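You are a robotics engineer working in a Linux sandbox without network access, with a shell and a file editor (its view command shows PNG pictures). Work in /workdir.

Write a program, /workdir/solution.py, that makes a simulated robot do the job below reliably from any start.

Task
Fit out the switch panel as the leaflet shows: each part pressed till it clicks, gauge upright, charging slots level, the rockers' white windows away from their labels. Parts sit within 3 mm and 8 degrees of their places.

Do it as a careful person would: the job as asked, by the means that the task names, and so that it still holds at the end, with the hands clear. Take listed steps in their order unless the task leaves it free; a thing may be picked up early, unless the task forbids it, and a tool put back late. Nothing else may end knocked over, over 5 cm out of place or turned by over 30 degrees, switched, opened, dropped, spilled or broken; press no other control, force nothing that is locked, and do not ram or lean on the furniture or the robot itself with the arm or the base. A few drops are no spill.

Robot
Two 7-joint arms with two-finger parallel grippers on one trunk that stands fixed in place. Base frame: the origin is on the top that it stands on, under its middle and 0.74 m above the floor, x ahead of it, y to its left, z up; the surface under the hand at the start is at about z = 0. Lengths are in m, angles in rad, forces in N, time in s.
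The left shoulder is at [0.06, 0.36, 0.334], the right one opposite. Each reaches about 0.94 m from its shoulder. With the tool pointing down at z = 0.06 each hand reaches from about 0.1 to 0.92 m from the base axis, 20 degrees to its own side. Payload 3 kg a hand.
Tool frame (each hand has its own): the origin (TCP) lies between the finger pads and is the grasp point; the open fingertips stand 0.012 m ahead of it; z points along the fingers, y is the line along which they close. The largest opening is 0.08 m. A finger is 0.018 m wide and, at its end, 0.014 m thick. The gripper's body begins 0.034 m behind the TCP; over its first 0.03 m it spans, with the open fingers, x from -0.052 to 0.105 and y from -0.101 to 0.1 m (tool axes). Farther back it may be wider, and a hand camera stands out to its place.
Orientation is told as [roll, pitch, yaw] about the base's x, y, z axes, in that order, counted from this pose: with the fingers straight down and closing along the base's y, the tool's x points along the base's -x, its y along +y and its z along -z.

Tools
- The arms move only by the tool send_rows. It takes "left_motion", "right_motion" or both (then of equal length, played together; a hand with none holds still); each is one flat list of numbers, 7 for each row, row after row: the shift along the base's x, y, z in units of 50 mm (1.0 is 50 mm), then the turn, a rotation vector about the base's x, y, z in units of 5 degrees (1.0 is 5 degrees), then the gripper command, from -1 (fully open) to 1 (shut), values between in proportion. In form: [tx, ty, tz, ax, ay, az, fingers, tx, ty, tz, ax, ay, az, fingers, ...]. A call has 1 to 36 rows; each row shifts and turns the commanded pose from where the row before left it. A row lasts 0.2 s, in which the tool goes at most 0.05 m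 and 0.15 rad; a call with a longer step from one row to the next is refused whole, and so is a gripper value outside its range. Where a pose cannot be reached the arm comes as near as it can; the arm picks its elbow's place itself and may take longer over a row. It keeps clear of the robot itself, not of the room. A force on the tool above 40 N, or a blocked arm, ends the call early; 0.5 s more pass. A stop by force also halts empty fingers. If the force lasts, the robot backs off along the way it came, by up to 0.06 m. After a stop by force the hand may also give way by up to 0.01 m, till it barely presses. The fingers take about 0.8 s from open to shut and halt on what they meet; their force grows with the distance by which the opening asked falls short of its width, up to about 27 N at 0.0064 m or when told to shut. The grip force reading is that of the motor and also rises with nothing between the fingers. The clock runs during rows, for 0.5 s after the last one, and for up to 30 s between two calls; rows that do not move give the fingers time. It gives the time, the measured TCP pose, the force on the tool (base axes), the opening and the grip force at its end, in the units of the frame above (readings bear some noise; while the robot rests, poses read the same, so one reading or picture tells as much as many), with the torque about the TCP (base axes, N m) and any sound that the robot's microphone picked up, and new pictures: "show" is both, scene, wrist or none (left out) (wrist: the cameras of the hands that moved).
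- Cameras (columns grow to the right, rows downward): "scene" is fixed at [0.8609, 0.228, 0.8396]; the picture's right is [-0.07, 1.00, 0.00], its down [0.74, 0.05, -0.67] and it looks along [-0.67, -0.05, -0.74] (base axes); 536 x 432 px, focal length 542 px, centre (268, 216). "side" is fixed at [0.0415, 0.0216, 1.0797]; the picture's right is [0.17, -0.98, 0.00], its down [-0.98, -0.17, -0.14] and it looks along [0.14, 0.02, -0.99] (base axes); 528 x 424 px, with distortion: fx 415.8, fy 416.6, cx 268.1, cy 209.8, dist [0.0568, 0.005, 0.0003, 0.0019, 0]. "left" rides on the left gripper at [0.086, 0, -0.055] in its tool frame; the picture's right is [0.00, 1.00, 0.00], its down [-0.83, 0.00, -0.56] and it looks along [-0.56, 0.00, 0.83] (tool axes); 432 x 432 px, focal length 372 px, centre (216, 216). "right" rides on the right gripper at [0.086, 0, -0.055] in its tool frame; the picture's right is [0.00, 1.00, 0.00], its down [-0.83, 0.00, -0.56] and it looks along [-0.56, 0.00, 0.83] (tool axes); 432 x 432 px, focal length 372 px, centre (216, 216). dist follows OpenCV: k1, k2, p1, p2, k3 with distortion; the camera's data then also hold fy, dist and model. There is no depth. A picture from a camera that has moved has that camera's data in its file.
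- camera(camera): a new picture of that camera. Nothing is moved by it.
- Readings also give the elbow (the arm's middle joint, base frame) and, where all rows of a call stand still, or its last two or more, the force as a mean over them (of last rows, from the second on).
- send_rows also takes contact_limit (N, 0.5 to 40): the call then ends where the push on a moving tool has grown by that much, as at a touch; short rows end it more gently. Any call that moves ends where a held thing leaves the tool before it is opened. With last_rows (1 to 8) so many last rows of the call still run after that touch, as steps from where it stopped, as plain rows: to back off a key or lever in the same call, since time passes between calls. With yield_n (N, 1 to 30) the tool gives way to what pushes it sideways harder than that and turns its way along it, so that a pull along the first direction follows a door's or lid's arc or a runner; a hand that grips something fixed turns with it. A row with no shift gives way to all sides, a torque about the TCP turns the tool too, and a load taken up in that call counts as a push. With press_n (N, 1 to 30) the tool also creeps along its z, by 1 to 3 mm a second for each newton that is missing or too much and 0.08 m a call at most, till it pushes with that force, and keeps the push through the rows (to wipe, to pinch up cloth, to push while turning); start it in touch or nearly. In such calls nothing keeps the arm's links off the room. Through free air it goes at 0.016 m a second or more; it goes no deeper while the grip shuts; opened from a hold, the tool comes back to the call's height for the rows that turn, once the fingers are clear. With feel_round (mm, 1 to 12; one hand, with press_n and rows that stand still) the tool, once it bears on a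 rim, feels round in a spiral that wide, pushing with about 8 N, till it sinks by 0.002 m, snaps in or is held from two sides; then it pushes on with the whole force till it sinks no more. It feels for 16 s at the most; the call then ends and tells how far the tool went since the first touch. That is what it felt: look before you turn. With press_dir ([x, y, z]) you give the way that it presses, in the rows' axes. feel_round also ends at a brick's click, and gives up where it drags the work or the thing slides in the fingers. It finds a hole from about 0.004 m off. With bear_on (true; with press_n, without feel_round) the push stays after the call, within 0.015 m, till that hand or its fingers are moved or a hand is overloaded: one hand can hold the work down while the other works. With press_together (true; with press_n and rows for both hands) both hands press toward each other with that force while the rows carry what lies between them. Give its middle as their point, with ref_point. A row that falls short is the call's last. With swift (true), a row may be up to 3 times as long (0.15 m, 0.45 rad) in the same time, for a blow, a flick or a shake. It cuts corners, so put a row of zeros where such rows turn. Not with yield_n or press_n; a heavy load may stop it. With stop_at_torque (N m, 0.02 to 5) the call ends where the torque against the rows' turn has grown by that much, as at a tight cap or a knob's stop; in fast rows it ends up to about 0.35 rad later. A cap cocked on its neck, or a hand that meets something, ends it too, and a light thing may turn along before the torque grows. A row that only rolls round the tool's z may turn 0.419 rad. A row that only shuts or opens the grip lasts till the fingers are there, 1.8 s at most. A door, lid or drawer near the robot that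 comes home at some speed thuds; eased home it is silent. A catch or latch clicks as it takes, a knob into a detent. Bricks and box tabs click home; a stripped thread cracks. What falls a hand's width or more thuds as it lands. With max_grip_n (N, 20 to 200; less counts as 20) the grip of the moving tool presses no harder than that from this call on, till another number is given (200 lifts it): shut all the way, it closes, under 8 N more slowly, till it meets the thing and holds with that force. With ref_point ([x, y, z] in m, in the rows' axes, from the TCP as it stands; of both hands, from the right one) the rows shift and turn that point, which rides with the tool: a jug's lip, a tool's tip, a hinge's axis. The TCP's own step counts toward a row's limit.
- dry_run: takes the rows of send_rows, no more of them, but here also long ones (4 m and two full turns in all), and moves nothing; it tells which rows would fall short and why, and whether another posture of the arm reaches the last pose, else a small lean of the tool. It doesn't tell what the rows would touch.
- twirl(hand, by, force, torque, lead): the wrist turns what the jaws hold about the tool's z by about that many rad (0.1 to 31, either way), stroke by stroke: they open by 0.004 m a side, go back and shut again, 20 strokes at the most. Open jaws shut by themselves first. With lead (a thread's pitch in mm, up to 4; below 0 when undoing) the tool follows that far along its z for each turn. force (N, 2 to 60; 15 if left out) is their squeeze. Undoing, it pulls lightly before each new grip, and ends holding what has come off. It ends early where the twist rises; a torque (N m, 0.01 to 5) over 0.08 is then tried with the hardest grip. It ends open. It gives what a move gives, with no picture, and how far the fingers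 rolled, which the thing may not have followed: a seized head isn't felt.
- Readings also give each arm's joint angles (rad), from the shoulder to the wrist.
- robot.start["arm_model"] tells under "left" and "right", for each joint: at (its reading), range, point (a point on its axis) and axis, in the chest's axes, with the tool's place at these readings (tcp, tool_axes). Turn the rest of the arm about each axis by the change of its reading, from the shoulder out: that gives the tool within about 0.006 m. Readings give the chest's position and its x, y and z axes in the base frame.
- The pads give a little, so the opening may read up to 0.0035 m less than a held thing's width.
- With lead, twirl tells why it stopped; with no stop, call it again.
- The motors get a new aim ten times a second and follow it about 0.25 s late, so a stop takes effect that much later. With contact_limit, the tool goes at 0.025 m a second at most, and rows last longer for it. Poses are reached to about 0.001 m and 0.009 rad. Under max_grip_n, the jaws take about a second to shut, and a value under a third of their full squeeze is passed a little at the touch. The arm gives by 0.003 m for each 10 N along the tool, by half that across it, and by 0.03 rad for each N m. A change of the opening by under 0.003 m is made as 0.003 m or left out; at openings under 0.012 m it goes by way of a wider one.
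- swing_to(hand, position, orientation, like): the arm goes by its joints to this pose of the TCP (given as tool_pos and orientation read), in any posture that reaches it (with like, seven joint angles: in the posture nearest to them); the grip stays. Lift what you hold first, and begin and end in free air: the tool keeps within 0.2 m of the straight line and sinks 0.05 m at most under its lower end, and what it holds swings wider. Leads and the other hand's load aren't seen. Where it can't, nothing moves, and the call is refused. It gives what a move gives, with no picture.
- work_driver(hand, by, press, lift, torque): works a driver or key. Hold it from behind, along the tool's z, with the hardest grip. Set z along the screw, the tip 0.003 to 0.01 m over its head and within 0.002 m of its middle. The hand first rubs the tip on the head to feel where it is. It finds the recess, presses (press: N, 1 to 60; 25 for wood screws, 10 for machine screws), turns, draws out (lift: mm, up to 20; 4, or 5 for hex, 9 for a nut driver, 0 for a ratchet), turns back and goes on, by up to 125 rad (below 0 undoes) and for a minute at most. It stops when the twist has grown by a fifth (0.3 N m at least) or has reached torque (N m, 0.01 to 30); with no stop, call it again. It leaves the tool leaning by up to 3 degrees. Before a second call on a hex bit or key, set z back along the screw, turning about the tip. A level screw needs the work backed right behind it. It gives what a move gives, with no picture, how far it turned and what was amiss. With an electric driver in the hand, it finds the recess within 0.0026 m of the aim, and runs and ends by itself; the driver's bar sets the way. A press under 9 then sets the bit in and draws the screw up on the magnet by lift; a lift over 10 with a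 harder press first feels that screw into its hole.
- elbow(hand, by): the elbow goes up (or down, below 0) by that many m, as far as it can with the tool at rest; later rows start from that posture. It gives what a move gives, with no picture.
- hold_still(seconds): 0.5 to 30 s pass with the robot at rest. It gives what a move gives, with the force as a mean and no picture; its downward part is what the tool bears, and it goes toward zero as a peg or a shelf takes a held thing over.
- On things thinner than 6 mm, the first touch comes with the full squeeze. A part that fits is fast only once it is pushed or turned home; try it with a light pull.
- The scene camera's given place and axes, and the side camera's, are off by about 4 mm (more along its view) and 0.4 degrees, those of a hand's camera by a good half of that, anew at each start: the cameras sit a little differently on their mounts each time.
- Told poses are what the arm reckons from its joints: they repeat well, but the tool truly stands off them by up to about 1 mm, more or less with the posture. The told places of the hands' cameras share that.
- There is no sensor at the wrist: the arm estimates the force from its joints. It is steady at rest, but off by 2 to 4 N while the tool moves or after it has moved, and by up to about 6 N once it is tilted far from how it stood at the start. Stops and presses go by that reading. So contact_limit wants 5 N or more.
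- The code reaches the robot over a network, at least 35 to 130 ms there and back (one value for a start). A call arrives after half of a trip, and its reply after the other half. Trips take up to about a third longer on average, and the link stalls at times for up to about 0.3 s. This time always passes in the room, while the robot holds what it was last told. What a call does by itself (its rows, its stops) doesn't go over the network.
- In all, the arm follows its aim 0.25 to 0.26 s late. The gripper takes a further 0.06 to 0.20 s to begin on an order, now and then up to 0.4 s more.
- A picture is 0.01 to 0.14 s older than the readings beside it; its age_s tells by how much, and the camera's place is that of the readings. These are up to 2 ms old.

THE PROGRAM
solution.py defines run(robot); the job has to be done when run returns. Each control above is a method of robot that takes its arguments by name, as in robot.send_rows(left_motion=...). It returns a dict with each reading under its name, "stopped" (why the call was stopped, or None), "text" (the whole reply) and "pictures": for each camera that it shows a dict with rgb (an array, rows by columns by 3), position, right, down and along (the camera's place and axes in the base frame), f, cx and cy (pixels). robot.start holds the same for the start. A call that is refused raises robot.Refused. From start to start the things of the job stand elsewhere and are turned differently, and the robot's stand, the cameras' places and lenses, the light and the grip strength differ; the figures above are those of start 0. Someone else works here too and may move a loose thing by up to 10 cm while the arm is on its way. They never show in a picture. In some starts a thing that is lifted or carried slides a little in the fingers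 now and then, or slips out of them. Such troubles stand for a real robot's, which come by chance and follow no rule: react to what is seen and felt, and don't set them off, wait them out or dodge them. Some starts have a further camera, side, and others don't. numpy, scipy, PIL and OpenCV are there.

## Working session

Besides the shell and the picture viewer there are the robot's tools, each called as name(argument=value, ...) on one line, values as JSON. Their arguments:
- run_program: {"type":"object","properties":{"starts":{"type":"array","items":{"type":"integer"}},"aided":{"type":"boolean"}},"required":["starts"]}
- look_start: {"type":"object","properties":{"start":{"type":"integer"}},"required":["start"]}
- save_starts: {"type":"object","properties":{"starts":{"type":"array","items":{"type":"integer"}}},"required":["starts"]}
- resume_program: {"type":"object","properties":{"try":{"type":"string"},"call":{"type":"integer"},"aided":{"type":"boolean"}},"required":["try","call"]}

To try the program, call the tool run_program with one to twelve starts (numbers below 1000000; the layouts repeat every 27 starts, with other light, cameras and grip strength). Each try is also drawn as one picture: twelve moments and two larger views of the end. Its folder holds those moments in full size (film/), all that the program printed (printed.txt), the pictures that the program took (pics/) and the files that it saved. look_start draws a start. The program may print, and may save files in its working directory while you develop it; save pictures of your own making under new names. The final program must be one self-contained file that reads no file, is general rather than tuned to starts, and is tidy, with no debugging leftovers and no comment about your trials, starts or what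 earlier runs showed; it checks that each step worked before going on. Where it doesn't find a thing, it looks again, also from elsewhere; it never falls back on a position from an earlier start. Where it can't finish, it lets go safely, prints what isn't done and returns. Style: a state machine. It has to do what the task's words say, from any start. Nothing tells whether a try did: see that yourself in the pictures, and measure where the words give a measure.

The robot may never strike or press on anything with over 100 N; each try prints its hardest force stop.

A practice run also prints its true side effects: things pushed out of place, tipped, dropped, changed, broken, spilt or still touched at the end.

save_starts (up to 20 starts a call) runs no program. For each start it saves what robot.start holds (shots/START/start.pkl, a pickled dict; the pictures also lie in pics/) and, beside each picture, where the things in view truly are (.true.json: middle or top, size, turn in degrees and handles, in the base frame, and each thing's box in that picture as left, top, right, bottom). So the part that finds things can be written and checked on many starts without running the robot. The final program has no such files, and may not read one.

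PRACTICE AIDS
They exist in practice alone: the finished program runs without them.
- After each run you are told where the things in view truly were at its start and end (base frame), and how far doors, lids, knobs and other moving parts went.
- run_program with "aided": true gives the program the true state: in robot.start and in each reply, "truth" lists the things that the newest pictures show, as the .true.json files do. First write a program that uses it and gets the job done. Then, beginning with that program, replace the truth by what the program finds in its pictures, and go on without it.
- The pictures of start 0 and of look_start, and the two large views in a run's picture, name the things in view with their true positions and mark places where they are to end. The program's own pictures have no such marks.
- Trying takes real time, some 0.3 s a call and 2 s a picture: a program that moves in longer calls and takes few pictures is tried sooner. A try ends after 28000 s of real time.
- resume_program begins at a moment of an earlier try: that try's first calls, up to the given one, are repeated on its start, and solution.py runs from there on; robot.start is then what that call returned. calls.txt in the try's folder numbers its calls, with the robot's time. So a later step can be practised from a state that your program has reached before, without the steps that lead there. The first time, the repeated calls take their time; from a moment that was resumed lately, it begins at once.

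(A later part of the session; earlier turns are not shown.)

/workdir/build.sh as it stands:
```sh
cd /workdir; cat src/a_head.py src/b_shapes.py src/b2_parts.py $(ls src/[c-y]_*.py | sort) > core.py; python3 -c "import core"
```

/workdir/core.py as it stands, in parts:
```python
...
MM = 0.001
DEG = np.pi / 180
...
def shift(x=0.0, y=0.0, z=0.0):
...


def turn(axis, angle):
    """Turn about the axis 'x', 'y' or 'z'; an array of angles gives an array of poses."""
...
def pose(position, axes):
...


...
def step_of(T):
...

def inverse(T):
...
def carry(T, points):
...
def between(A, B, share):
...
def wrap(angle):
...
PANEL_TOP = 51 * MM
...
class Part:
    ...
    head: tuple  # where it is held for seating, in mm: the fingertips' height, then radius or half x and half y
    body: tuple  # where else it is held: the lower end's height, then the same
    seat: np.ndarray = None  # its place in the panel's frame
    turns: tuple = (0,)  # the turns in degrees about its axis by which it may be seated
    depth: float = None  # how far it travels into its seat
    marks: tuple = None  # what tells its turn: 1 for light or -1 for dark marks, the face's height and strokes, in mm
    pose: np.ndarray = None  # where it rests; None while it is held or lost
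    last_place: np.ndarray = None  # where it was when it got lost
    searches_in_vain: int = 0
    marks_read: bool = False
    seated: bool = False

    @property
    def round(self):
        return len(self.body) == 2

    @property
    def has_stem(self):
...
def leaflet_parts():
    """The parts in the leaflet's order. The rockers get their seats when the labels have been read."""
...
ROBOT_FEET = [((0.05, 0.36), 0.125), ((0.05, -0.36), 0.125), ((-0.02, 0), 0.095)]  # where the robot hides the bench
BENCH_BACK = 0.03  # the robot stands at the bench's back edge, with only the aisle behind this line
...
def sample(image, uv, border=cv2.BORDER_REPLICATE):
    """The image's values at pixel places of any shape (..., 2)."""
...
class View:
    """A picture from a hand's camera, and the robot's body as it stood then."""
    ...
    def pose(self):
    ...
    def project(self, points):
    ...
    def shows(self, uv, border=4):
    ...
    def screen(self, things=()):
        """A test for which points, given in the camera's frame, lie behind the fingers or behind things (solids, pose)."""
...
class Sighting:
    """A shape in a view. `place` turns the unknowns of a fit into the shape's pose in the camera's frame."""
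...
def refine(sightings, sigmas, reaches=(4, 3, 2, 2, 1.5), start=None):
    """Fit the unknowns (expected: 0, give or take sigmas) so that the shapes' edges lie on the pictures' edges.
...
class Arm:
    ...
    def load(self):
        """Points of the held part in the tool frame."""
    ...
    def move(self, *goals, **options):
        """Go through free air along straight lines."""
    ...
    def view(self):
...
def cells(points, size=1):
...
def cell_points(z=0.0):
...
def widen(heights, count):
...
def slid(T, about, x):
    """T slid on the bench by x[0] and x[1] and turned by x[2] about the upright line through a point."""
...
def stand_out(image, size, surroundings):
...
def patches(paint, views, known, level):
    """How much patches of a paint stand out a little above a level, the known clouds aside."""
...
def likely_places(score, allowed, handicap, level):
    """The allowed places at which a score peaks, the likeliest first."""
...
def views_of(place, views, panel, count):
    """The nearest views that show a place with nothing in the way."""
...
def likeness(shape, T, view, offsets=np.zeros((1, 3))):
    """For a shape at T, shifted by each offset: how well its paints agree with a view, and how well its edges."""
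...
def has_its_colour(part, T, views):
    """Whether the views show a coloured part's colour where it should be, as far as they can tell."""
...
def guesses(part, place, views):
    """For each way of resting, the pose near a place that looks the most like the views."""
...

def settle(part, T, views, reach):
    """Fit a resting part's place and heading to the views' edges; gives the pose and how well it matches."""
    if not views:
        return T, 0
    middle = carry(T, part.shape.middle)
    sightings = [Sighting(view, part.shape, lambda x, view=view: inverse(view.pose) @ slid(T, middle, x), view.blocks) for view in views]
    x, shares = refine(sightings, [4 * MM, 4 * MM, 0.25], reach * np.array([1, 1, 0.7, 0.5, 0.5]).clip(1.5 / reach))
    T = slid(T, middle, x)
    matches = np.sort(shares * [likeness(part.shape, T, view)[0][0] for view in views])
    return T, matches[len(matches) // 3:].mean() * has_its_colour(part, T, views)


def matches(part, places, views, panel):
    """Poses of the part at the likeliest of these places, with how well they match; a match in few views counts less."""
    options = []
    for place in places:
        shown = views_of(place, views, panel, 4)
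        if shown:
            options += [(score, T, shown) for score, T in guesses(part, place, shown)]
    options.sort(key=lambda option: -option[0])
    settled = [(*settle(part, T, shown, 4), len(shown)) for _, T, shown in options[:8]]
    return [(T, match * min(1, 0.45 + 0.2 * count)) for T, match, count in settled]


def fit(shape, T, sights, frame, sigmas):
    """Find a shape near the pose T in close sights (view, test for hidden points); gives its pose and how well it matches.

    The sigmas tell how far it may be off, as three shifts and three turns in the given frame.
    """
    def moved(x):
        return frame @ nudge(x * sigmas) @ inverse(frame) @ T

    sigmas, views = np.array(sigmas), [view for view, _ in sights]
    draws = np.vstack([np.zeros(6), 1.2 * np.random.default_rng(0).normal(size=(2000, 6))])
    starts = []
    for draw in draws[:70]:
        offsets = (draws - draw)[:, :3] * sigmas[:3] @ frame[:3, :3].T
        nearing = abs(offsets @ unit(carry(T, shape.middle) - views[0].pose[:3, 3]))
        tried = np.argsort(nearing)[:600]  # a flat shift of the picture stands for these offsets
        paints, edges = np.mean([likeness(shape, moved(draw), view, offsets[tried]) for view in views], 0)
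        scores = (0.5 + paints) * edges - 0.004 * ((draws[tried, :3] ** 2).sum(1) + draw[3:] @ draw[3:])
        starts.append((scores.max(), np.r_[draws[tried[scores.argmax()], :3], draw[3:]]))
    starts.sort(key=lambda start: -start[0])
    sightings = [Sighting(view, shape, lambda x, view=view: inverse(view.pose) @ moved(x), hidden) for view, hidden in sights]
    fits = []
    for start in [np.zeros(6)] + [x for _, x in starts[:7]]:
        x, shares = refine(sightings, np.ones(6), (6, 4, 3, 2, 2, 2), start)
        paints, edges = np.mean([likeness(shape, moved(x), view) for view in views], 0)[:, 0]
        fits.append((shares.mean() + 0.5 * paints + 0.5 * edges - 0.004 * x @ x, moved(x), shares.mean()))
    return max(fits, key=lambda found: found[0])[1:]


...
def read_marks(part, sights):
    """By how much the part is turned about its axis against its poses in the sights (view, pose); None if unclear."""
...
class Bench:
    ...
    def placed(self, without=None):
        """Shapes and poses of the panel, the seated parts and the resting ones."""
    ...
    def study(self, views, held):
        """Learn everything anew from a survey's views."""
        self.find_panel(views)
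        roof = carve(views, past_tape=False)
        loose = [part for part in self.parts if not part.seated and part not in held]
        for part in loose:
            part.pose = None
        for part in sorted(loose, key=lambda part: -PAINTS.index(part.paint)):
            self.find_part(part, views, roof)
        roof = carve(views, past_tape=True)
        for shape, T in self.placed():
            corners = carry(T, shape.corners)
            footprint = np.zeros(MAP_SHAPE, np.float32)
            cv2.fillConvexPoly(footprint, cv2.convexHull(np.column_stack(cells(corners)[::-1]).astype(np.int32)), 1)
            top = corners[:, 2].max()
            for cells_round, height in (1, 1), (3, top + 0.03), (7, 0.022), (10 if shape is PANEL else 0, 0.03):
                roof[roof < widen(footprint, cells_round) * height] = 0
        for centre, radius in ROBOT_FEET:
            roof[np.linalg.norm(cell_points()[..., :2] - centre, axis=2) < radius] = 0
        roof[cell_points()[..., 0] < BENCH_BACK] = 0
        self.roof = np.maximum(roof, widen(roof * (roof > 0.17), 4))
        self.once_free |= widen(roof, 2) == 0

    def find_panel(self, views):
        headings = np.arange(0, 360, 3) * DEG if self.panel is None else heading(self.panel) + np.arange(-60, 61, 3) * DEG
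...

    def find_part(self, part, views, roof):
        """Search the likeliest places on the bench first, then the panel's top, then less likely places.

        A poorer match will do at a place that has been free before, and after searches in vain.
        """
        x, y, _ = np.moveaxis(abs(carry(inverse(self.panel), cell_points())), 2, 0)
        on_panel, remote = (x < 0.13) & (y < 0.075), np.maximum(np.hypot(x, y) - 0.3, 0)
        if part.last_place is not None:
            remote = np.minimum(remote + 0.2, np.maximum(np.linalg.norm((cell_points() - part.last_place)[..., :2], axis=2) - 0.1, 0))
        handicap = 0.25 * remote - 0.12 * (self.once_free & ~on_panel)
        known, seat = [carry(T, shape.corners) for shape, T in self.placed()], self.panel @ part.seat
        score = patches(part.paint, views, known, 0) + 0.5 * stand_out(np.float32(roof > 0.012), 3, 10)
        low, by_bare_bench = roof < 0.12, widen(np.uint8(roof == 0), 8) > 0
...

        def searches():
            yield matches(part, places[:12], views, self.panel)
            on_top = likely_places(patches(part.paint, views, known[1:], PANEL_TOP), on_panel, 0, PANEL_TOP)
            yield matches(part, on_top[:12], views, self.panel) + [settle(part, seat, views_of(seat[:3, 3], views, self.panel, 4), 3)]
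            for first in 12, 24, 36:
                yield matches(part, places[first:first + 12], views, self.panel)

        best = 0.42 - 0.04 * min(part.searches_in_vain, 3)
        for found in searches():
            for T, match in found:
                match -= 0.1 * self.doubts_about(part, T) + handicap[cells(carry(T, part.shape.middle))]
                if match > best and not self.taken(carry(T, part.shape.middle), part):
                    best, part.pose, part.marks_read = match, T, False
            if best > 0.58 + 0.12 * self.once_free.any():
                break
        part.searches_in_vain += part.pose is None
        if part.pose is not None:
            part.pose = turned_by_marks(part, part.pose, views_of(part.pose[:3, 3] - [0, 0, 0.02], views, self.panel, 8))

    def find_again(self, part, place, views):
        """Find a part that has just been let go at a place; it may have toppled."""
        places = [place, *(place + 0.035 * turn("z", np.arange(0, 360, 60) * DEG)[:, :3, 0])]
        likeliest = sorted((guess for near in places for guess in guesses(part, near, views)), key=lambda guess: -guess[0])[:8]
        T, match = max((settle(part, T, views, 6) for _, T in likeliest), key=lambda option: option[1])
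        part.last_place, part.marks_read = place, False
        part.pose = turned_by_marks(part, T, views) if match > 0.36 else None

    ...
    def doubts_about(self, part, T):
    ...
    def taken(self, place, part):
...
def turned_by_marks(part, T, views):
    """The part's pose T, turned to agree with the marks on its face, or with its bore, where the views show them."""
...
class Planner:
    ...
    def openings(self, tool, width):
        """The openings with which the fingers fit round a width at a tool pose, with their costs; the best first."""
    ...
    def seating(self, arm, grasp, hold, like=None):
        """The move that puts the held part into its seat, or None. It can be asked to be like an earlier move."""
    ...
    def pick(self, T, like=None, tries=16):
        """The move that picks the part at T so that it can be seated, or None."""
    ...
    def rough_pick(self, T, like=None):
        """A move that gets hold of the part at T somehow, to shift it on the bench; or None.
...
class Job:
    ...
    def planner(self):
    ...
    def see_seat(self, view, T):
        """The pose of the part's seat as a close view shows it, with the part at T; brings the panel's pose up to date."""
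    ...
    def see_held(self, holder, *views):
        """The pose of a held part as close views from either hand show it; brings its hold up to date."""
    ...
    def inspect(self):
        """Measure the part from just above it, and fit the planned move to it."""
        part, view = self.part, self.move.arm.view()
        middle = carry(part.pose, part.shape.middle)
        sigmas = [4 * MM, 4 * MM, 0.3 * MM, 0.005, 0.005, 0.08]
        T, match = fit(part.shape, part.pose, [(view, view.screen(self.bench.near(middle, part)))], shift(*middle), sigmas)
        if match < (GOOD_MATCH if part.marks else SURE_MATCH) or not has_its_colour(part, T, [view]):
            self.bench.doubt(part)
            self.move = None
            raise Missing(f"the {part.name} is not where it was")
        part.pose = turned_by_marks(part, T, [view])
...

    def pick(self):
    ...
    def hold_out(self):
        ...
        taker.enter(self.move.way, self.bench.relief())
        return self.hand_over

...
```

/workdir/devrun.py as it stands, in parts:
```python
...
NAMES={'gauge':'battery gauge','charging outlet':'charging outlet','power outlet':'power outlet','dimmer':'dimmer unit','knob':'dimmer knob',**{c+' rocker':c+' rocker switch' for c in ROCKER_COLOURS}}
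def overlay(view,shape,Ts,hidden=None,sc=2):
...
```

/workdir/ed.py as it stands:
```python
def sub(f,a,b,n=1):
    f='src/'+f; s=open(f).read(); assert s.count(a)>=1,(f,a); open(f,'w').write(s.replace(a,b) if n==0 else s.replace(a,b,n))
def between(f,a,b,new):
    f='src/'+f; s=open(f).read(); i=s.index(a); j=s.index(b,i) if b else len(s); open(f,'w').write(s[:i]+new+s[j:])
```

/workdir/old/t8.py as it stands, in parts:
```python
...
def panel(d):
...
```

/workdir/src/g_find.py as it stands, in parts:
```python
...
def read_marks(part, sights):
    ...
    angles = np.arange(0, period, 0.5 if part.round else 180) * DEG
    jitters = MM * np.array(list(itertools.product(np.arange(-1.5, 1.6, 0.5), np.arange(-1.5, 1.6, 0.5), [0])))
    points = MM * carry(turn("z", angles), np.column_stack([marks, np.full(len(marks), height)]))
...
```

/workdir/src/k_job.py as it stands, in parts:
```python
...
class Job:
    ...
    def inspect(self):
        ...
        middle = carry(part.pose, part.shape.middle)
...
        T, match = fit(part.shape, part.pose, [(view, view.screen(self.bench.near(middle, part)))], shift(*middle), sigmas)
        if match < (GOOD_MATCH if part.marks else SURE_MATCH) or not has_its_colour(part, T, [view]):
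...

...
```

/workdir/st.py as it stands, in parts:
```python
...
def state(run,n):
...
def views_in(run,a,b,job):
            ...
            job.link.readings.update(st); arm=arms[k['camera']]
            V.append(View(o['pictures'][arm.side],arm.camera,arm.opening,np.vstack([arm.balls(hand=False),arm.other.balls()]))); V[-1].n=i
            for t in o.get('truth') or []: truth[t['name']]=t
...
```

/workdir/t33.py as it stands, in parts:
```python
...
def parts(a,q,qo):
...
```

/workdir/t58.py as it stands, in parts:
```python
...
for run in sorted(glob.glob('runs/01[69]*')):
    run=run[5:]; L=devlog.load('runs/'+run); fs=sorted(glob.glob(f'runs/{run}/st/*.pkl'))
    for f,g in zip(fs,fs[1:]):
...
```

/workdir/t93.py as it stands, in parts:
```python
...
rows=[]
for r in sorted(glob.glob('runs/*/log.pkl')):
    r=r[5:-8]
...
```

resume_program(try="035_start59", call=156, aided=true)

```text
start 59: the program ran to its end; ended at 1365 s after 650 calls; force stops 0; side effects: none; picture: runs/036_start59/film.png
truly, at the start (base frame, m): switch panel middle [0.293, -0.134, 0.026], turned -1.0 degrees; battery gauge middle [0.467, -0.3, 0.02], turned -6.0 degrees; charging outlet middle [0.319, 0.1, 0.021], turned -150.0 degrees; power outlet middle [0.304, -0.354, 0.015], turned 131.0 degrees; dimmer unit middle [0.465, -0.403, 0.016], turned 122.0 degrees; dimmer knob middle [0.291, 0.032, 0.01], turned 177.0 degrees; yellow rocker switch middle [0.349, 0.189, 0.012], turned 169.0 degrees; blue rocker switch middle [0.233, 0.004, 0.012], turned -34.0 degrees; green rocker switch middle [0.103, 0.215, 0.012], turned 58.0 degrees; red rocker switch middle [0.42, 0.18, 0.012], turned -22.0 degrees; multimeter middle [0.93, 0.14, 0.177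], turned 90.0 degrees; leaflet middle [0.562, -0.029, 0.133], turned -89.0 degrees; heat gun middle [0.892, -0.107, 0.193], turned 82.0 degrees; red hose tail middle [0.381, 0.39, 0.031], turned -90.0 degrees; strainer bowl middle [0.3, 0.305, 0.028], turned -90.0 degrees; yellow hose tail middle [0.327, 0.39, 0.031], turned -90.0 degrees
truly, at the end (base frame, m): switch panel middle [0.292, -0.134, 0.026], turned -1.0 degrees; battery gauge middle [0.207, -0.097, 0.043], turned -1.0 degrees; charging outlet middle [0.278, -0.098, 0.042], turned 179.0 degrees; power outlet middle [0.333, -0.107, 0.063], turned 18.0 degrees; dimmer unit middle [0.465, -0.403, 0.016], turned 122.0 degrees; dimmer knob middle [0.291, 0.032, 0.01], turned 177.0 degrees; yellow rocker switch middle [0.349, 0.189, 0.012], turned 169.0 degrees; blue rocker switch middle [0.233, 0.004, 0.012], turned -34.0 degrees; green rocker switch middle [0.103, 0.215, 0.012], turned 58.0 degrees; red rocker switch middle [0.42, 0.18, 0.012], turned -22.0 degrees
truly, parts that move: label printer cover turns from 0 (shut) to 110 (open) degrees: -0 at the start, -0 to -0 on the way, -0 at the end
Setback: there is no room to pick the power outlet.
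Setback: the power outlet is not in sight.
Setback: there is no room to pick the power outlet.
Setback: there is no room to pick the power outlet.
Setback: the power outlet is not in sight.
Setback: there is no room to pick the power outlet.
Setback: there is no room to pick the power outlet.
Setback: there is no room to pick the power outlet.
```

```bash
cd /workdir && export OPENBLAS_NUM_THREADS=1 && sed -n '/^13[0-9] .*charging/,/power outlet/p' runs/035_start56/trace.txt | grep -v "fit panel" | cut -c1-150 | sed -n '1,4p;20,60p'; ls runs/035_start56/fit | grep cha | head -20
```

```text
136 t=236/341 approach [charging outlet] right head 3.0
141 t=242/346 inspect [charging outlet]
      fit chargi m 1.00 moved [ 0.4  0.3 -0.3] [-0.   0.1  0.7] truth-err [-0.1 -0.9 -0.7] tilt 0/0 yaw -67/113.0
142 t=242/347 pick [charging outlet] right head 3.0
      fit chargi m 0.98 moved [ 0.3 -1.8 -0.1] [ 0.1 -0.1 -0. ] truth-err [ 0.5 -1.   0.2] tilt 0/0 yaw -90/91.0
   !! the charging outlet cannot be seated as it is held
168 t=276/389 recover [charging outlet]
169 t=278/391 decide [charging outlet]
169 t=278/391 lay_down [charging outlet]
181 t=291/408 choose [charging outlet]
181 t=291/408 approach [charging outlet] right head 1.0
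186 t=298/412 inspect [charging outlet]
      fit chargi m 1.00 moved [ 0.5 -0.  -0.4] [-0.1  0.   2. ] truth-err [-0.4 -0.1 -0.8] tilt 0/0 yaw 63/-120.0
187 t=298/413 pick [charging outlet] right head 1.0
193 t=306/420 decide [charging outlet]
193 t=306/420 carry_to_seat [charging outlet] right head 0.3
196 t=309/425 sight [charging outlet]
      fit chargi m 0.96 moved [-0.5  0.6 -0.6] [ 0.2 -0.   0.5] truth-err [-0.9  0.2  0.2] tilt 0/0 yaw 89/-89.0
200 t=312/429 align [charging outlet]
      fit chargi m 0.97 moved [0.1 0.3 0.5] [-0.   0.2  0.2] truth-err [-0.5 -0.3 -0.2] tilt 0/0 yaw 90/-90.0
201 t=312/430 lower [charging outlet]
202 t=318/437 press [charging outlet]
208 t=325/447 check [charging outlet]
      fit chargi m 0.87 moved [-0.6 -0.1 -0.7] [ 0.4 -0.4  0. ] truth-err [-0.4  0.6 -0.5] tilt 0/0 yaw 90/-90.0
210 t=327/449 choose [charging outlet]
210 t=327/450 approach [power outlet] left rough 1.2
0142_inspect_cha.jpg
0152_sight_cha.jpg
0160_sight_cha.jpg
0168_sight_cha.jpg
0187_inspect_cha.jpg
0197_sight_cha.jpg
0201_align_cha.jpg
0209_check_cha.jpg
```

```bash
cd /workdir && export OPENBLAS_NUM_THREADS=1 && head -12 runs/036_start59/trace.txt | cut -c1-160; ls runs/036_start59/st | head -5; cat > t97.py <<'E'
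from st import *
run,a,z,k=sys.argv[1],int(sys.argv[2]),int(sys.argv[3]),int(sys.argv[4]); off=int(sys.argv[5]) if len(sys.argv)>5 else 0
job=state(run,f'{z:04d}_choose'); p=job.bench.parts[k]
V,truth=views_in(run,a-off,z-off,job); t=truth[NAMES[p.name]]; print(t, p.last_place, len(V), p.pose)
c=np.array(t['centre']); ims=[]
import devrun
for v in V:
    u=v.project(c)
    if v.shows(u,40):
        x,y=np.round(u).astype(int)*2; im=devrun.overlay(v,p.shape,[p.pose] if p.pose is not None and len(ims)%2 else []); ims.append(im[y-80:y+80,x-80:x+80])
ims=ims[:18]
while len(ims)%6: ims.append(ims[0]*0)
cv2.imwrite('v/a.png',np.vstack([np.hstack(ims[i:i+6]) for i in range(0,len(ims),6)]))
E
Z=$(grep -m1 choose runs/036_start59/trace.txt | cut -d' ' -f1); python3 t97.py 036_start59 163 $Z 2 163
python3 - <<'E'
import cv2,numpy as np
d='/workdir/runs/035_start56/fit/'
cv2.imwrite('/workdir/v/b.png',np.hstack([cv2.imread(d+f)[300:750,230:630] for f in ('0142_inspect_cha.jpg','0152_sight_cha.jpg','0197_sight_cha.jpg')]))
E
```

```text
163 t=245/0 survey [power outlet]
249 t=367/154 choose [power outlet]
   !! there is no room to pick the power outlet
249 t=367/155 recover [power outlet]
249 t=367/155 survey [power outlet]
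329 t=516/311 choose [power outlet]
   !! the power outlet is not in sight
329 t=516/311 recover [power outlet]
329 t=516/311 survey [power outlet]
405 t=654/468 choose [power outlet]
   !! there is no room to pick the power outlet
405 t=654/469 recover [power outlet]
0163_survey.pkl
0249_choose.pkl
0249_recover.pkl
0249_survey.pkl
0329_choose.pkl
{'name': 'power outlet', 'centre': [0.333, -0.107, 0.063], 'size': [0.033, 0.033, 0.041], 'yaw': 18.0, 'tilt': 63, 'foot_top_z': [0.033, 0.093]} [0.432 0.028 0.438] 30 [[-0.127 -0.409 -0.904 -0.061]
 [ 0.057 -0.913  0.405  0.306]
 [-0.99   0.     0.139  0.016]
 [ 0.     0.     0.     1.   ]]
```

View /workdir/v/a.png

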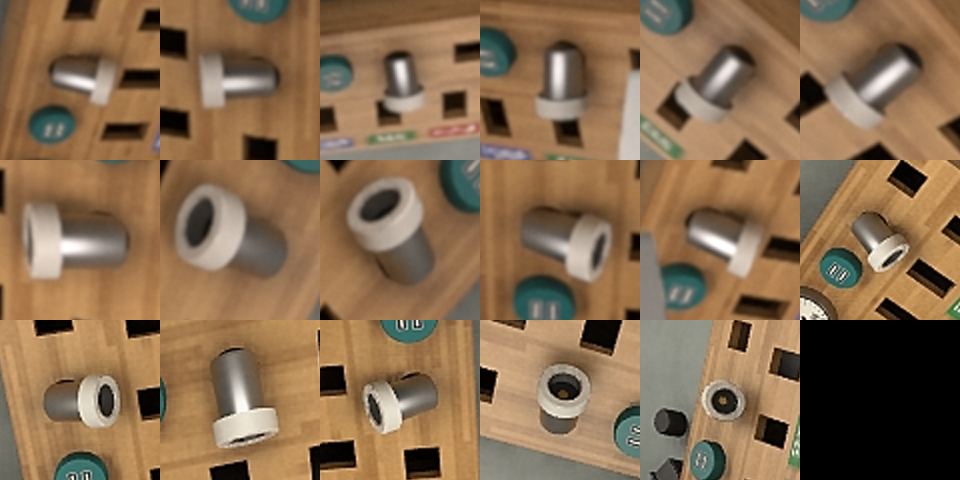

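View /workdir/v/b.png

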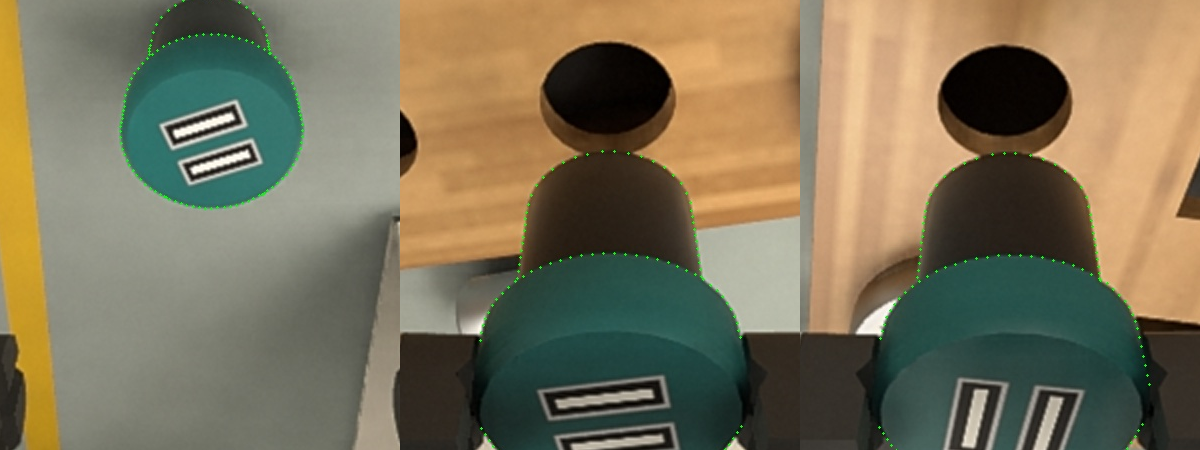

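```bash
cd /workdir && export OPENBLAS_NUM_THREADS=1 && python3 - <<'E'
from ed import *
between('g_find.py','def settle(','def fit(','''def settle(part, T, views, reach):
    """Fit a resting part's place and heading to the views' edges; gives the pose and how well it matches."""
    if not views:
        return T, 0
    middle = carry(T, part.shape.middle)
    sightings = [Sighting(view, part.shape, lambda x, view=view: inverse(view.pose) @ slid(T, middle, x), view.blocks) for view in views]
    x, shares = refine(sightings, [4 * MM, 4 * MM, 0.25], reach * np.array([1, 1, 0.7, 0.5, 0.5]).clip(1.5 / reach))
    T = slid(T, middle, x)
    matches = np.sort(shares * [likeness(part.shape, T, view)[0][0] for view in views])
    return T, matches[len(matches) // 3:].mean() * has_its_colour(part, T, views)


def candidates(part, places, views, panel):
    """The likeliest resting poses of the part at these places, each with the views that show it."""
    options = []
    for place in places:
        shown = views_of(place, views, panel, 4)
        if shown:
            options += [(score, T, shown) for score, T in guesses(part, place, shown)]
    return [option[1:] for option in sorted(options, key=lambda option: -option[0])[:8]]


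def leaning(part, T, views):
    """The pose near T that fits the views if the part leans on something or dips into a hole."""
    for tilt in 0.35, 0.12:
        T, _ = fit(part.shape, T, [(view, view.blocks) for view in views], shift(*carry(T, part.shape.middle)), [4 * MM] * 3 + [tilt] * 3)
    return T


''')
between('h_bench.py','    def find_part(','    def find_again(','''    def find_part(self, part, views, roof):
        """Search the likeliest places on the bench first, then the panel's top, then leaning poses, then less likely places.

        A poorer match will do at a place that has been free before, and after searches in vain.
        """
        x, y, _ = np.moveaxis(abs(carry(inverse(self.panel), cell_points())), 2, 0)
        on_panel, remote = (x < 0.13) & (y < 0.075), np.maximum(np.hypot(x, y) - 0.3, 0)
        if part.last_place is not None:
            remote = np.minimum(remote + 0.2, np.maximum(np.linalg.norm((cell_points() - part.last_place)[..., :2], axis=2) - 0.1, 0))
        handicap = 0.25 * remote - 0.12 * (self.once_free & ~(on_panel & (part.paint == "black")))
        known, seat = [carry(T, shape.corners) for shape, T in self.placed()], self.panel @ part.seat
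        score = patches(part.paint, views, known, 0) + 0.5 * stand_out(np.float32(roof > 0.012), 3, 10)
        low, by_bare_bench = roof < 0.12, widen(np.uint8(roof == 0), 8) > 0
        places = likely_places(score, (widen(roof, 3) > 0) & (low | by_bare_bench) & ~on_panel, 2.4 * handicap + 0.15 * ~low, 0)

        def searches():
            on_bench = candidates(part, places[:12], views, self.panel)
            yield on_bench, False
            on_top = likely_places(patches(part.paint, views, known[1:], PANEL_TOP), on_panel, 0, PANEL_TOP)
            on_top = [(seat, views_of(seat[:3, 3], views, self.panel, 4))] + candidates(part, on_top[:12], views, self.panel)
            yield on_top, False
            if part.last_place is not None:
                yield [(leaning(part, T, shown), shown) for T, shown in on_bench[:3] + on_top[:4] if shown], True
            for first in 12, 24, 36:
                yield candidates(part, places[first:first + 12], views, self.panel), False

        best = 0.42 - 0.04 * min(part.searches_in_vain, 3)
        for options, leans in searches():
            for T, shown in options:
                T, match = settle(part, T, shown, 4)
                middle = carry(T, part.shape.middle)
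                match = match * min(1, 0.45 + 0.2 * len(shown)) - 0.1 * self.doubts_about(part, T) - handicap[cells(middle)] - 0.05 * leans
                if match > best and not self.taken(middle, part):
                    best, part.pose, part.leans, part.marks_read = match, T, leans, False
            if best > 0.58 + 0.12 * self.once_free.any():
                break
        part.searches_in_vain += part.pose is None
        if part.pose is not None:
            part.pose = turned_by_marks(part, part.pose, views_of(part.pose[:3, 3] - [0, 0, 0.02], views, self.panel, 8))

''')
sub('h_bench.py','''        self.once_free |= widen(roof, 2) == 0
''','')
sub('h_bench.py','''        for centre, radius in ROBOT_FEET:
            roof[np''','''        self.once_free |= widen(roof, 2) == 0
        for centre, radius in ROBOT_FEET:
            roof[np''')
sub('h_bench.py','part.last_place, part.marks_read = place, False','part.last_place, part.leans, part.marks_read = place, False, False')
sub('b2_parts.py','''    searches_in_vain: int = 0
''','''    leans: bool = False
    searches_in_vain: int = 0
''')
sub('k_job.py','''        sigmas = [4 * MM, 4 * MM, 0.3 * MM, 0.005, 0.005, 0.08]
''','''        sigmas = [3 * MM, 3 * MM, 1.5 * MM, 0.06, 0.06, 0.08] if part.leans else [4 * MM, 4 * MM, 0.3 * MM, 0.005, 0.005, 0.08]
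''')
E
sh build.sh; cat > t99.py <<'E'
from st import *
import core
job=state('035_start59','0163_survey'); b=job.bench
b.once_free=widen(b.roof,2)==0
for c,r in ROBOT_FEET: b.once_free[np.linalg.norm(cell_points()[...,:2]-c,axis=2)<r]=False
b.once_free[cell_points()[...,0]<BENCH_BACK]=False
pickle.dump((job,'survey'),open('v/0163_survey.pkl','wb'))
s0=core.settle
def spy(part,T,views,reach):
    T,m=s0(part,T,views,reach)
    if part.name=='power outlet' and m>0.3: print('   ',round(m,2),np.round(carry(T,part.shape.middle),3),round(np.arccos(T[2,2].clip(-1,1))/DEG),f'{time.time()-t0:.0f}s')
    return T,m
core.settle=spy
for a,z in (163,249),(249,329):
    job=pickle.load(open('v/0163_survey.pkl','rb'))[0]; b=job.bench; j2=state('036_start59',f'{z:04d}_choose')
    V,truth=views_in('036_start59',a-163,z-163,j2); t0=time.time(); b.study(V,[])
    print([(p.name[:5],None if p.pose is None else round(1e3*np.linalg.norm(carry(p.pose,p.shape.middle)-truth[NAMES[p.name]]['centre']))) for p in b.parts if not p.seated],time.time()-t0)
    p=b.parts[2]
    if p.pose is not None:
        pl=job.planner(); m=pl.pick(p.pose) or pl.rough_pick(p.pose); print(m and (m.arm.side,m.grasp.kind,m.cost))
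E
python3 t99.py
```

```text
    0.37 [ 0.497 -0.224  0.015] 82 29s
    0.4 [0.487 0.161 0.015] 82 29s
    0.31 [ 0.332 -0.105  0.066] 82 30s
    0.51 [ 0.333 -0.108  0.063] 63 37s
    0.5 [ 0.333 -0.108  0.063] 63 37s
    0.35 [0.243 0.521 0.02 ] 180 38s
    0.5 [-0.052  0.302  0.015] 82 38s
    0.44 [0.246 0.512 0.015] 82 38s
    0.42 [0.242 0.627 0.02 ] 180 39s
    0.43 [ 0.734 -0.278  0.015] 82 39s
    0.38 [0.242 0.573 0.02 ] 180 39s
    0.3 [ 0.71  -0.279  0.02 ] 180 39s
    0.34 [0.244 0.5   0.02 ] 0 39s
[('power', 1), ('dimme', 1), ('knob', 1), ('red r', 1), ('green', 1), ('blue ', 2), ('yello', 2)] 43.41381072998047
('left', 'head', np.float64(2.6257905102730876))
    0.31 [ 0.333 -0.115  0.071] 180 29s
    0.35 [ 0.334 -0.101  0.066] 82 29s
    0.4 [0.401 0.646 0.023] 17 36s
    0.36 [0.219 0.303 0.032] 171 36s
    0.53 [ 0.332 -0.107  0.054] 39 36s
    0.38 [ 0.331 -0.119  0.067] 176 36s
    0.64 [ 0.333 -0.106  0.063] 64 36s
    0.64 [ 0.333 -0.106  0.063] 64 36s
    0.45 [0.577 0.184 0.015] 82 37s
    0.32 [0.244 0.496 0.02 ] 0 37s
    0.31 [0.244 0.524 0.02 ] 180 37s
    0.33 [0.247 0.703 0.02 ] 0 37s
    0.39 [0.244 0.524 0.015] 82 37s
    0.32 [0.248 0.716 0.02 ] 180 37s
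    0.32 [0.243 0.72  0.015] 82 37s
    0.53 [0.6   0.191 0.015] 82 38s
    0.35 [0.238 0.552 0.02 ] 180 38s
    0.32 [0.244 0.625 0.02 ] 0 38s
    0.37 [0.243 0.605 0.02 ] 180 38s
    0.35 [0.238 0.624 0.015] 82 38s
    0.31 [0.239 0.576 0.015] 82 38s
[('power', 1), ('dimme', 1), ('knob', 2), ('red r', 2), ('green', 2), ('blue ', 2), ('yello', 2)] 43.07959532737732
('left', 'head', np.float64(2.9430755461285236))
```

```bash
cd /workdir && export OPENBLAS_NUM_THREADS=1 && cat > t100.py <<'E'
"""collect close views of marked round parts with truth"""
from st import *
import os
out=[]
for run in sorted(glob.glob('runs/03[245]_*'))+sorted(glob.glob('runs/02[6-9]_*'))+sorted(glob.glob('runs/030_*')):
    if not os.path.exists(run+'/log.pkl') or not os.path.exists(run+'/st'): continue
    fs=[f for f in sorted(glob.glob(run+'/st/*.pkl')) if f.split('_')[-1][:-4] in('inspect','sight','align','check','hand_over')]
    if not fs or not glob.glob(run+'/st/0000_*'): continue
    L=devlog.load(run)
    for f in fs:
        n=int(f.split('/')[-1][:4])
        if n>400: break
        try: job=pickle.load(open(f,'rb'))[0]
        except Exception as e: print(f,e); break
        p=job.part
        if p.name not in('gauge','charging outlet'): continue
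        name,k,o=L[n+1]
        if name!='camera' or not o.get('truth'): continue
        t=next((t for t in o['truth'] if t['name']==NAMES[p.name]),None)
        if not t or t['tilt']>3: continue
        arm=next(a for a in job.arms if a.side==k['camera']); pic=o['pictures'][arm.side]
        v=View(pic,arm.camera,arm.opening); p=next(x for x in leaflet_parts() if x.name==p.name)
        T=shift(*t['centre'])@turn('z',t['yaw']*DEG)@shift(*-p.shape.middle)
        T,m=fit(p.shape,T,[(v,v.screen())],shift(*t['centre']),[2*MM,2*MM,1*MM,0.015,0.015,1e-4])
        out.append((f[5:].replace('/st/',' '),p.name,pic,arm.camera,arm.opening,T))
    print(run,len(out),flush=True)
pickle.dump(out,open('v/marks.pkl','wb'))
E
timeout 560 python3 t100.py | tail -3
```

```text
runs/028_start35 162
runs/028_start43 170
runs/028_start44 178
```

```bash
cd /workdir && export OPENBLAS_NUM_THREADS=1 && cat > t101.py <<'E'
from st import *
D=pickle.load(open('v/marks.pkl','rb')); P={p.name:p for p in leaflet_parts()}
res={n:[] for n in('gauge','charging outlet')}; ims=[]
for f,n,pic,cam,op,T in D:
    v=View(pic,cam,op); a=read_marks(P[n],[(v,T)]); res[n].append(np.nan if a is None else a/DEG)
    if a is None or abs(a)>2.5*DEG:
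        print(f,n,a and round(a/DEG,1))
        g=MM*np.dstack([*np.meshgrid(np.linspace(-28,28,200),np.linspace(28,-28,200)),np.full((200,200),11.2)])
        ims.append(sample(np.float32(v.rgb),v.project(carry(T,g.reshape(-1,3)))).reshape(200,200,3)[...,::-1].astype(np.uint8))
for n,r in res.items(): print(n,len(r),np.isnan(r).sum(),np.nanmean(r),np.nanstd(r))
ims=ims[:24]
while not ims or len(ims)%6: ims.append(np.zeros((200,200,3),np.uint8))
cv2.imwrite('v/a.png',np.vstack([np.hstack(ims[i:i+6]) for i in range(0,len(ims),6)]))
E
python3 t101.py
```

```text
034_start67 0121_align.pkl charging outlet -3.5
034_start89 0086_inspect.pkl gauge None
028_start44 0081_sight.pkl gauge None
028_start44 0085_align.pkl gauge None
gauge 91 3 0.005681818181824183 0.34946646169730045
charging outlet 87 0 -0.03448275862069483 0.8262681074172703
```

View /workdir/v/a.png

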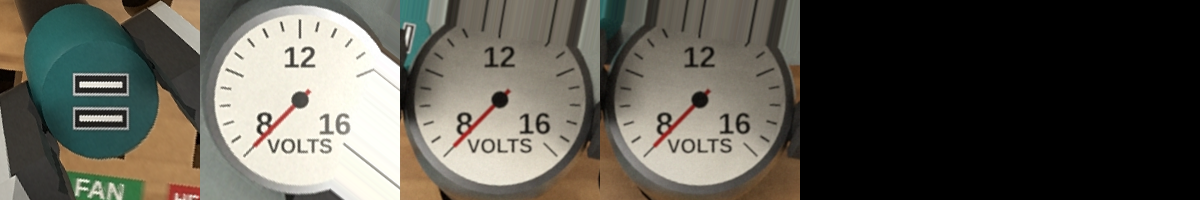

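```bash
cd /workdir && export OPENBLAS_NUM_THREADS=1 && cat > t102.py <<'E'
from st import *
for n in 151,159,167:
    job=state('035_start56',f'{n:04d}_sight'); m=job.move; arm=m.arm; h0=arm.hold.copy()
    V,_=views_in('035_start56',n+1,n+1,job); v=V[0]
    T=job.see_held(arm,v); job.see_seat(v,T); pl=job.planner()
    print(n,job.part.marks_read,np.round(step_of(inverse(h0)@arm.hold)*[1e3,1e3,1e3,1/DEG,1/DEG,1/DEG],1),'short',m.short,'open',m.opening-arm.grasp.width,'cost',m.cost)
    print('  again',pl.seating(arm,arm.grasp,arm.hold,like=m) is not None,pl.seating(arm,arm.grasp,arm.hold) is not None)
    for a in job.part.turns:
        tool=job.bench.panel@job.part.seat@turn('z',a*DEG)@inverse(arm.hold)
        print('  ',a,gap(tool,m.tool),[list(pl.openings(shift(z=z)@tool,arm.grasp.width))[:1] for z in(0.003,0.008)])
E
python3 t102.py
```

```text
151 True [1.  0.3 0.5 0.1 0.4 0.5] short 0 open 0.008 cost 2.0596084353862714
  again False True
   0 (np.float64(0.0011400024792602812), np.float64(0.013058347873433952)) [[], []]
   180 (np.float64(0.0012410685628406954), np.float64(3.1312931858410424)) [[(0.044000000000000004, 3.5)], [(0.044000000000000004, 3.5)]]
159 True [-1.8  1.1  0.2 -0.1  0.1 -0.2] short 0 open 0.008 cost 2.1125971210722523
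  again False True
   0 (np.float64(0.0016253761217306692), np.float64(3.137343863529549)) [[(0.044000000000000004, 3.5)], [(0.044000000000000004, 3.5)]]
   180 (np.float64(0.00204798015336479), np.float64(0.004744360773632006)) [[], []]
167 True [ 1.8 -0.6  0.1  0.1 -0.1  0. ] short 0 open 0.008 cost 6.047077696394761
  again False True
   0 (np.float64(0.0021452443916077078), np.float64(0.003255730900060537)) [[], []]
   180 (np.float64(0.0022011838155180114), np.float64(3.1394014903260183)) [[(0.044000000000000004, 3.5)], [(0.044000000000000004, 3.5)]]
```

```bash
cd /workdir && export OPENBLAS_NUM_THREADS=1 && python3 - <<'E'
from ed import *
sub('g_find.py','np.arange(-1.5, 1.6, 0.5), np.arange(-1.5, 1.6, 0.5)','np.arange(-2.5, 2.6, 0.5), np.arange(-2.5, 2.6, 0.5)')
E
sh build.sh; time python3 t101.py; grep -A14 "carry_to_seat \[charging" runs/034_start67/trace.txt | grep -v panel | cut -c1-150; python3 - <<'E'
import cv2,numpy as np,glob
fs=sorted(glob.glob('/workdir/runs/034_start67/fit/*_cha.jpg')); print([f[-22:] for f in fs])
cv2.imwrite('/workdir/v/b.png',np.hstack([cv2.imread(f)[330:800,280:580] for f in fs[-4:]]))
E
```

```text
034_start89 0086_inspect.pkl gauge None
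028_start44 0081_sight.pkl gauge None
028_start44 0085_align.pkl gauge None
gauge 91 3 0.005681818181824183 0.34946646169730045
charging outlet 87 0 0.05172413793102907 0.7112983222322866
111 t=184/223 carry_to_seat [charging outlet] right head 1.3
117 t=192/234 sight [charging outlet]
      fit chargi m 0.99 moved [-1.2 -0.3 -0.4] [-0.2  0.1  0.2] truth-err [-1.  -0.1 -0.1] tilt 0/0 yaw -90/-91.0
121 t=195/239 align [charging outlet]
      fit chargi m 0.97 moved [ 0.5 -0.1  0. ] [-0.   0.1 -0. ] truth-err [-1.2  0.   0. ] tilt 0/0 yaw -90/-83.0
      fit chargi m 0.97 moved [-0.   0.1 -0.2] [ 0.  -0.   0.3] truth-err [-0.9 -0.2  0.6] tilt 0/0 yaw -90/-90.0
      fit chargi m 0.96 moved [ 0. -0.  0.] [0.  0.1 0. ] truth-err [-1.1 -0.5  0.6] tilt 0/1 yaw -90/-87.0
      fit chargi m 0.97 moved [-0.2 -0.5  0.1] [ 0.1 -0.1  0.3] truth-err [-1.   0.6  0.3] tilt 0/1 yaw -90/-91.0
129 t=203/253 lower [charging outlet]
130 t=208/260 press [charging outlet]
['t/0105_inspect_cha.jpg', 'fit/0118_sight_cha.jpg', 'fit/0122_align_cha.jpg', 'fit/0124_align_cha.jpg', 'fit/0126_align_cha.jpg', 'fit/0128_align_cha.jpg', 'fit/0139_check_cha.jpg']
real	0m11.307s
user	0m11.032s
sys	0m0.272s
```

View /workdir/v/b.png

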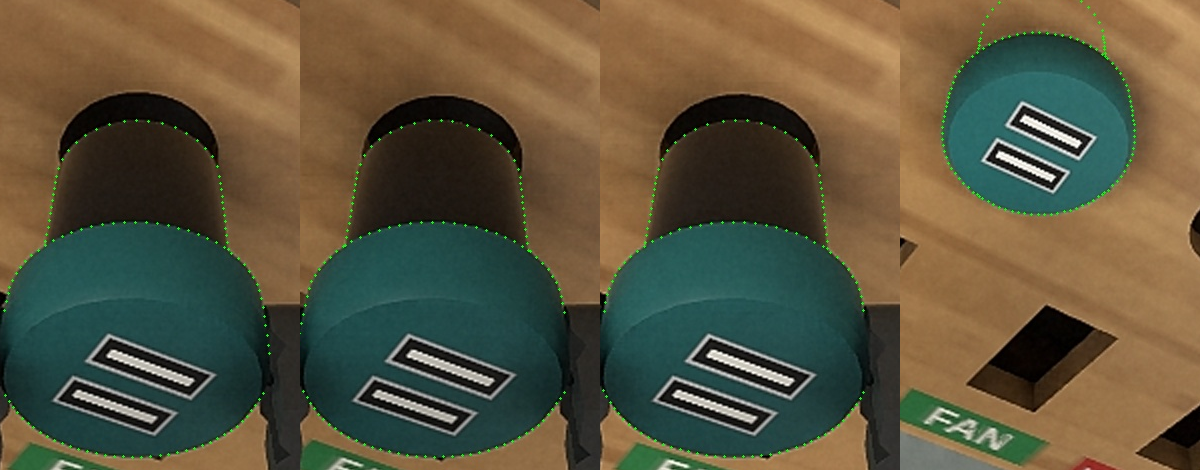

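```bash
cd /workdir && export OPENBLAS_NUM_THREADS=1 && cat > t103.py <<'E'
from st import *
job=state('034_start67','0121_align'); job.part.leans=False; arm=job.move.arm
V,_=views_in('034_start67',122,128,job); L=devlog.load('runs/034_start67'); out=[]
for v in V:
    t=next(t for t in L[v.n][2]['truth'] if t['name']=='charging outlet'); p=leaflet_parts()[1]
    T=shift(*t['centre'])@turn('z',t['yaw']*DEG)@shift(*-p.shape.middle)
    T,m=fit(p.shape,T,[(v,v.screen())],shift(*t['centre']),[2*MM,2*MM,1*MM,0.015,0.015,1e-4])
    out.append([round(read_marks(p,[(v,T@turn('y',a*DEG))])/DEG,1) for a in(0,1,-1)])
print(np.array(out).T)
E
python3 t103.py; python3 - <<'E'
from ed import *
between('g_find.py','    apart = abs(wrap(',None,'''    best = wrap(angles[score.argmax()] * 360 / period) * period / 360
    offsets = wrap((angles - best) * 360 / period) * period / 360
    if score.max() > 1.15 * score[abs(offsets) > 20 * DEG].max() + 0.02:
        return best + np.average(offsets, weights=np.maximum(score - 0.88 * score.max(), 0))


''')
E
sh build.sh; python3 t103.py; python3 t101.py
```

```text
[[-0.5  0.   0.   0. ]
 [ 0.   0.   0.   0. ]
 [ 0.5  0.   0.   0. ]]
[[-0.5 -0.2 -0.1 -0.2]
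 [-1.7 -1.4 -1.3 -1.4]
 [ 1.   1.3  1.4  1.4]]
034_start89 0086_inspect.pkl gauge None
028_start44 0081_sight.pkl gauge None
028_start44 0085_align.pkl gauge None
gauge 91 3 0.07435925592695691 0.39804630354237425
charging outlet 87 0 -0.042700328859638155 0.42454903623000834
```

resume_program(try="035_start59", call=156, aided=true)

```text
start 59: the program ran to its end; ended at 1419 s after 675 calls; force stops 0; side effects: none; picture: runs/037_start59/film.png
truly, at the start (base frame, m): switch panel middle [0.293, -0.134, 0.026], turned -1.0 degrees; battery gauge middle [0.467, -0.3, 0.02], turned -6.0 degrees; charging outlet middle [0.319, 0.1, 0.021], turned -150.0 degrees; power outlet middle [0.304, -0.354, 0.015], turned 131.0 degrees; dimmer unit middle [0.465, -0.403, 0.016], turned 122.0 degrees; dimmer knob middle [0.291, 0.032, 0.01], turned 177.0 degrees; yellow rocker switch middle [0.349, 0.189, 0.012], turned 169.0 degrees; blue rocker switch middle [0.233, 0.004, 0.012], turned -34.0 degrees; green rocker switch middle [0.103, 0.215, 0.012], turned 58.0 degrees; red rocker switch middle [0.42, 0.18, 0.012], turned -22.0 degrees; multimeter middle [0.93, 0.14, 0.177], turned 90.0 degrees; leaflet middle [0.562, -0.029, 0.133], turned -89.0 degrees; heat gun middle [0.892, -0.107, 0.193], turned 82.0 degrees; red hose tail middle [0.381, 0.39, 0.031], turned -90.0 degrees; strainer bowl middle [0.3, 0.305, 0.028], turned -90.0 degrees; yellow hose tail middle [0.327, 0.39, 0.031], turned -90.0 degrees
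truly, at the end (base frame, m): switch panel middle [0.292, -0.134, 0.026], turned -1.0 degrees; battery gauge middle [0.207, -0.097, 0.043], turned -1.0 degrees; charging outlet middle [0.278, -0.098, 0.042], turned 179.0 degrees; power outlet middle [0.228, 0.772, 0.056], turned 116.0 degrees; dimmer unit middle [0.465, -0.403, 0.016], turned 122.0 degrees; dimmer knob middle [0.291, 0.032, 0.01], turned 177.0 degrees; yellow rocker switch middle [0.349, 0.189, 0.012], turned 169.0 degrees; blue rocker switch middle [0.233, 0.004, 0.012], turned -34.0 degrees; green rocker switch middle [0.103, 0.215, 0.012], turned 58.0 degrees; red rocker switch middle [0.42, 0.18, 0.012], turned -22.0 degrees
truly, parts that move: label printer cover turns from 0 (shut) to 110 (open) degrees: -0 at the start, -0 to -0 on the way, -0 at the end
Setback: the power outlet is not where it was.
Setback: the power outlet is not in sight.
Setback: the power outlet is not in sight.
Setback: the power outlet is not where it was.
Setback: there is no room to pick the power outlet.
Setback: the power outlet is not where it was.
Setback: there is no room to pick the power outlet.
Setback: there is no room to pick the power outlet.
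```

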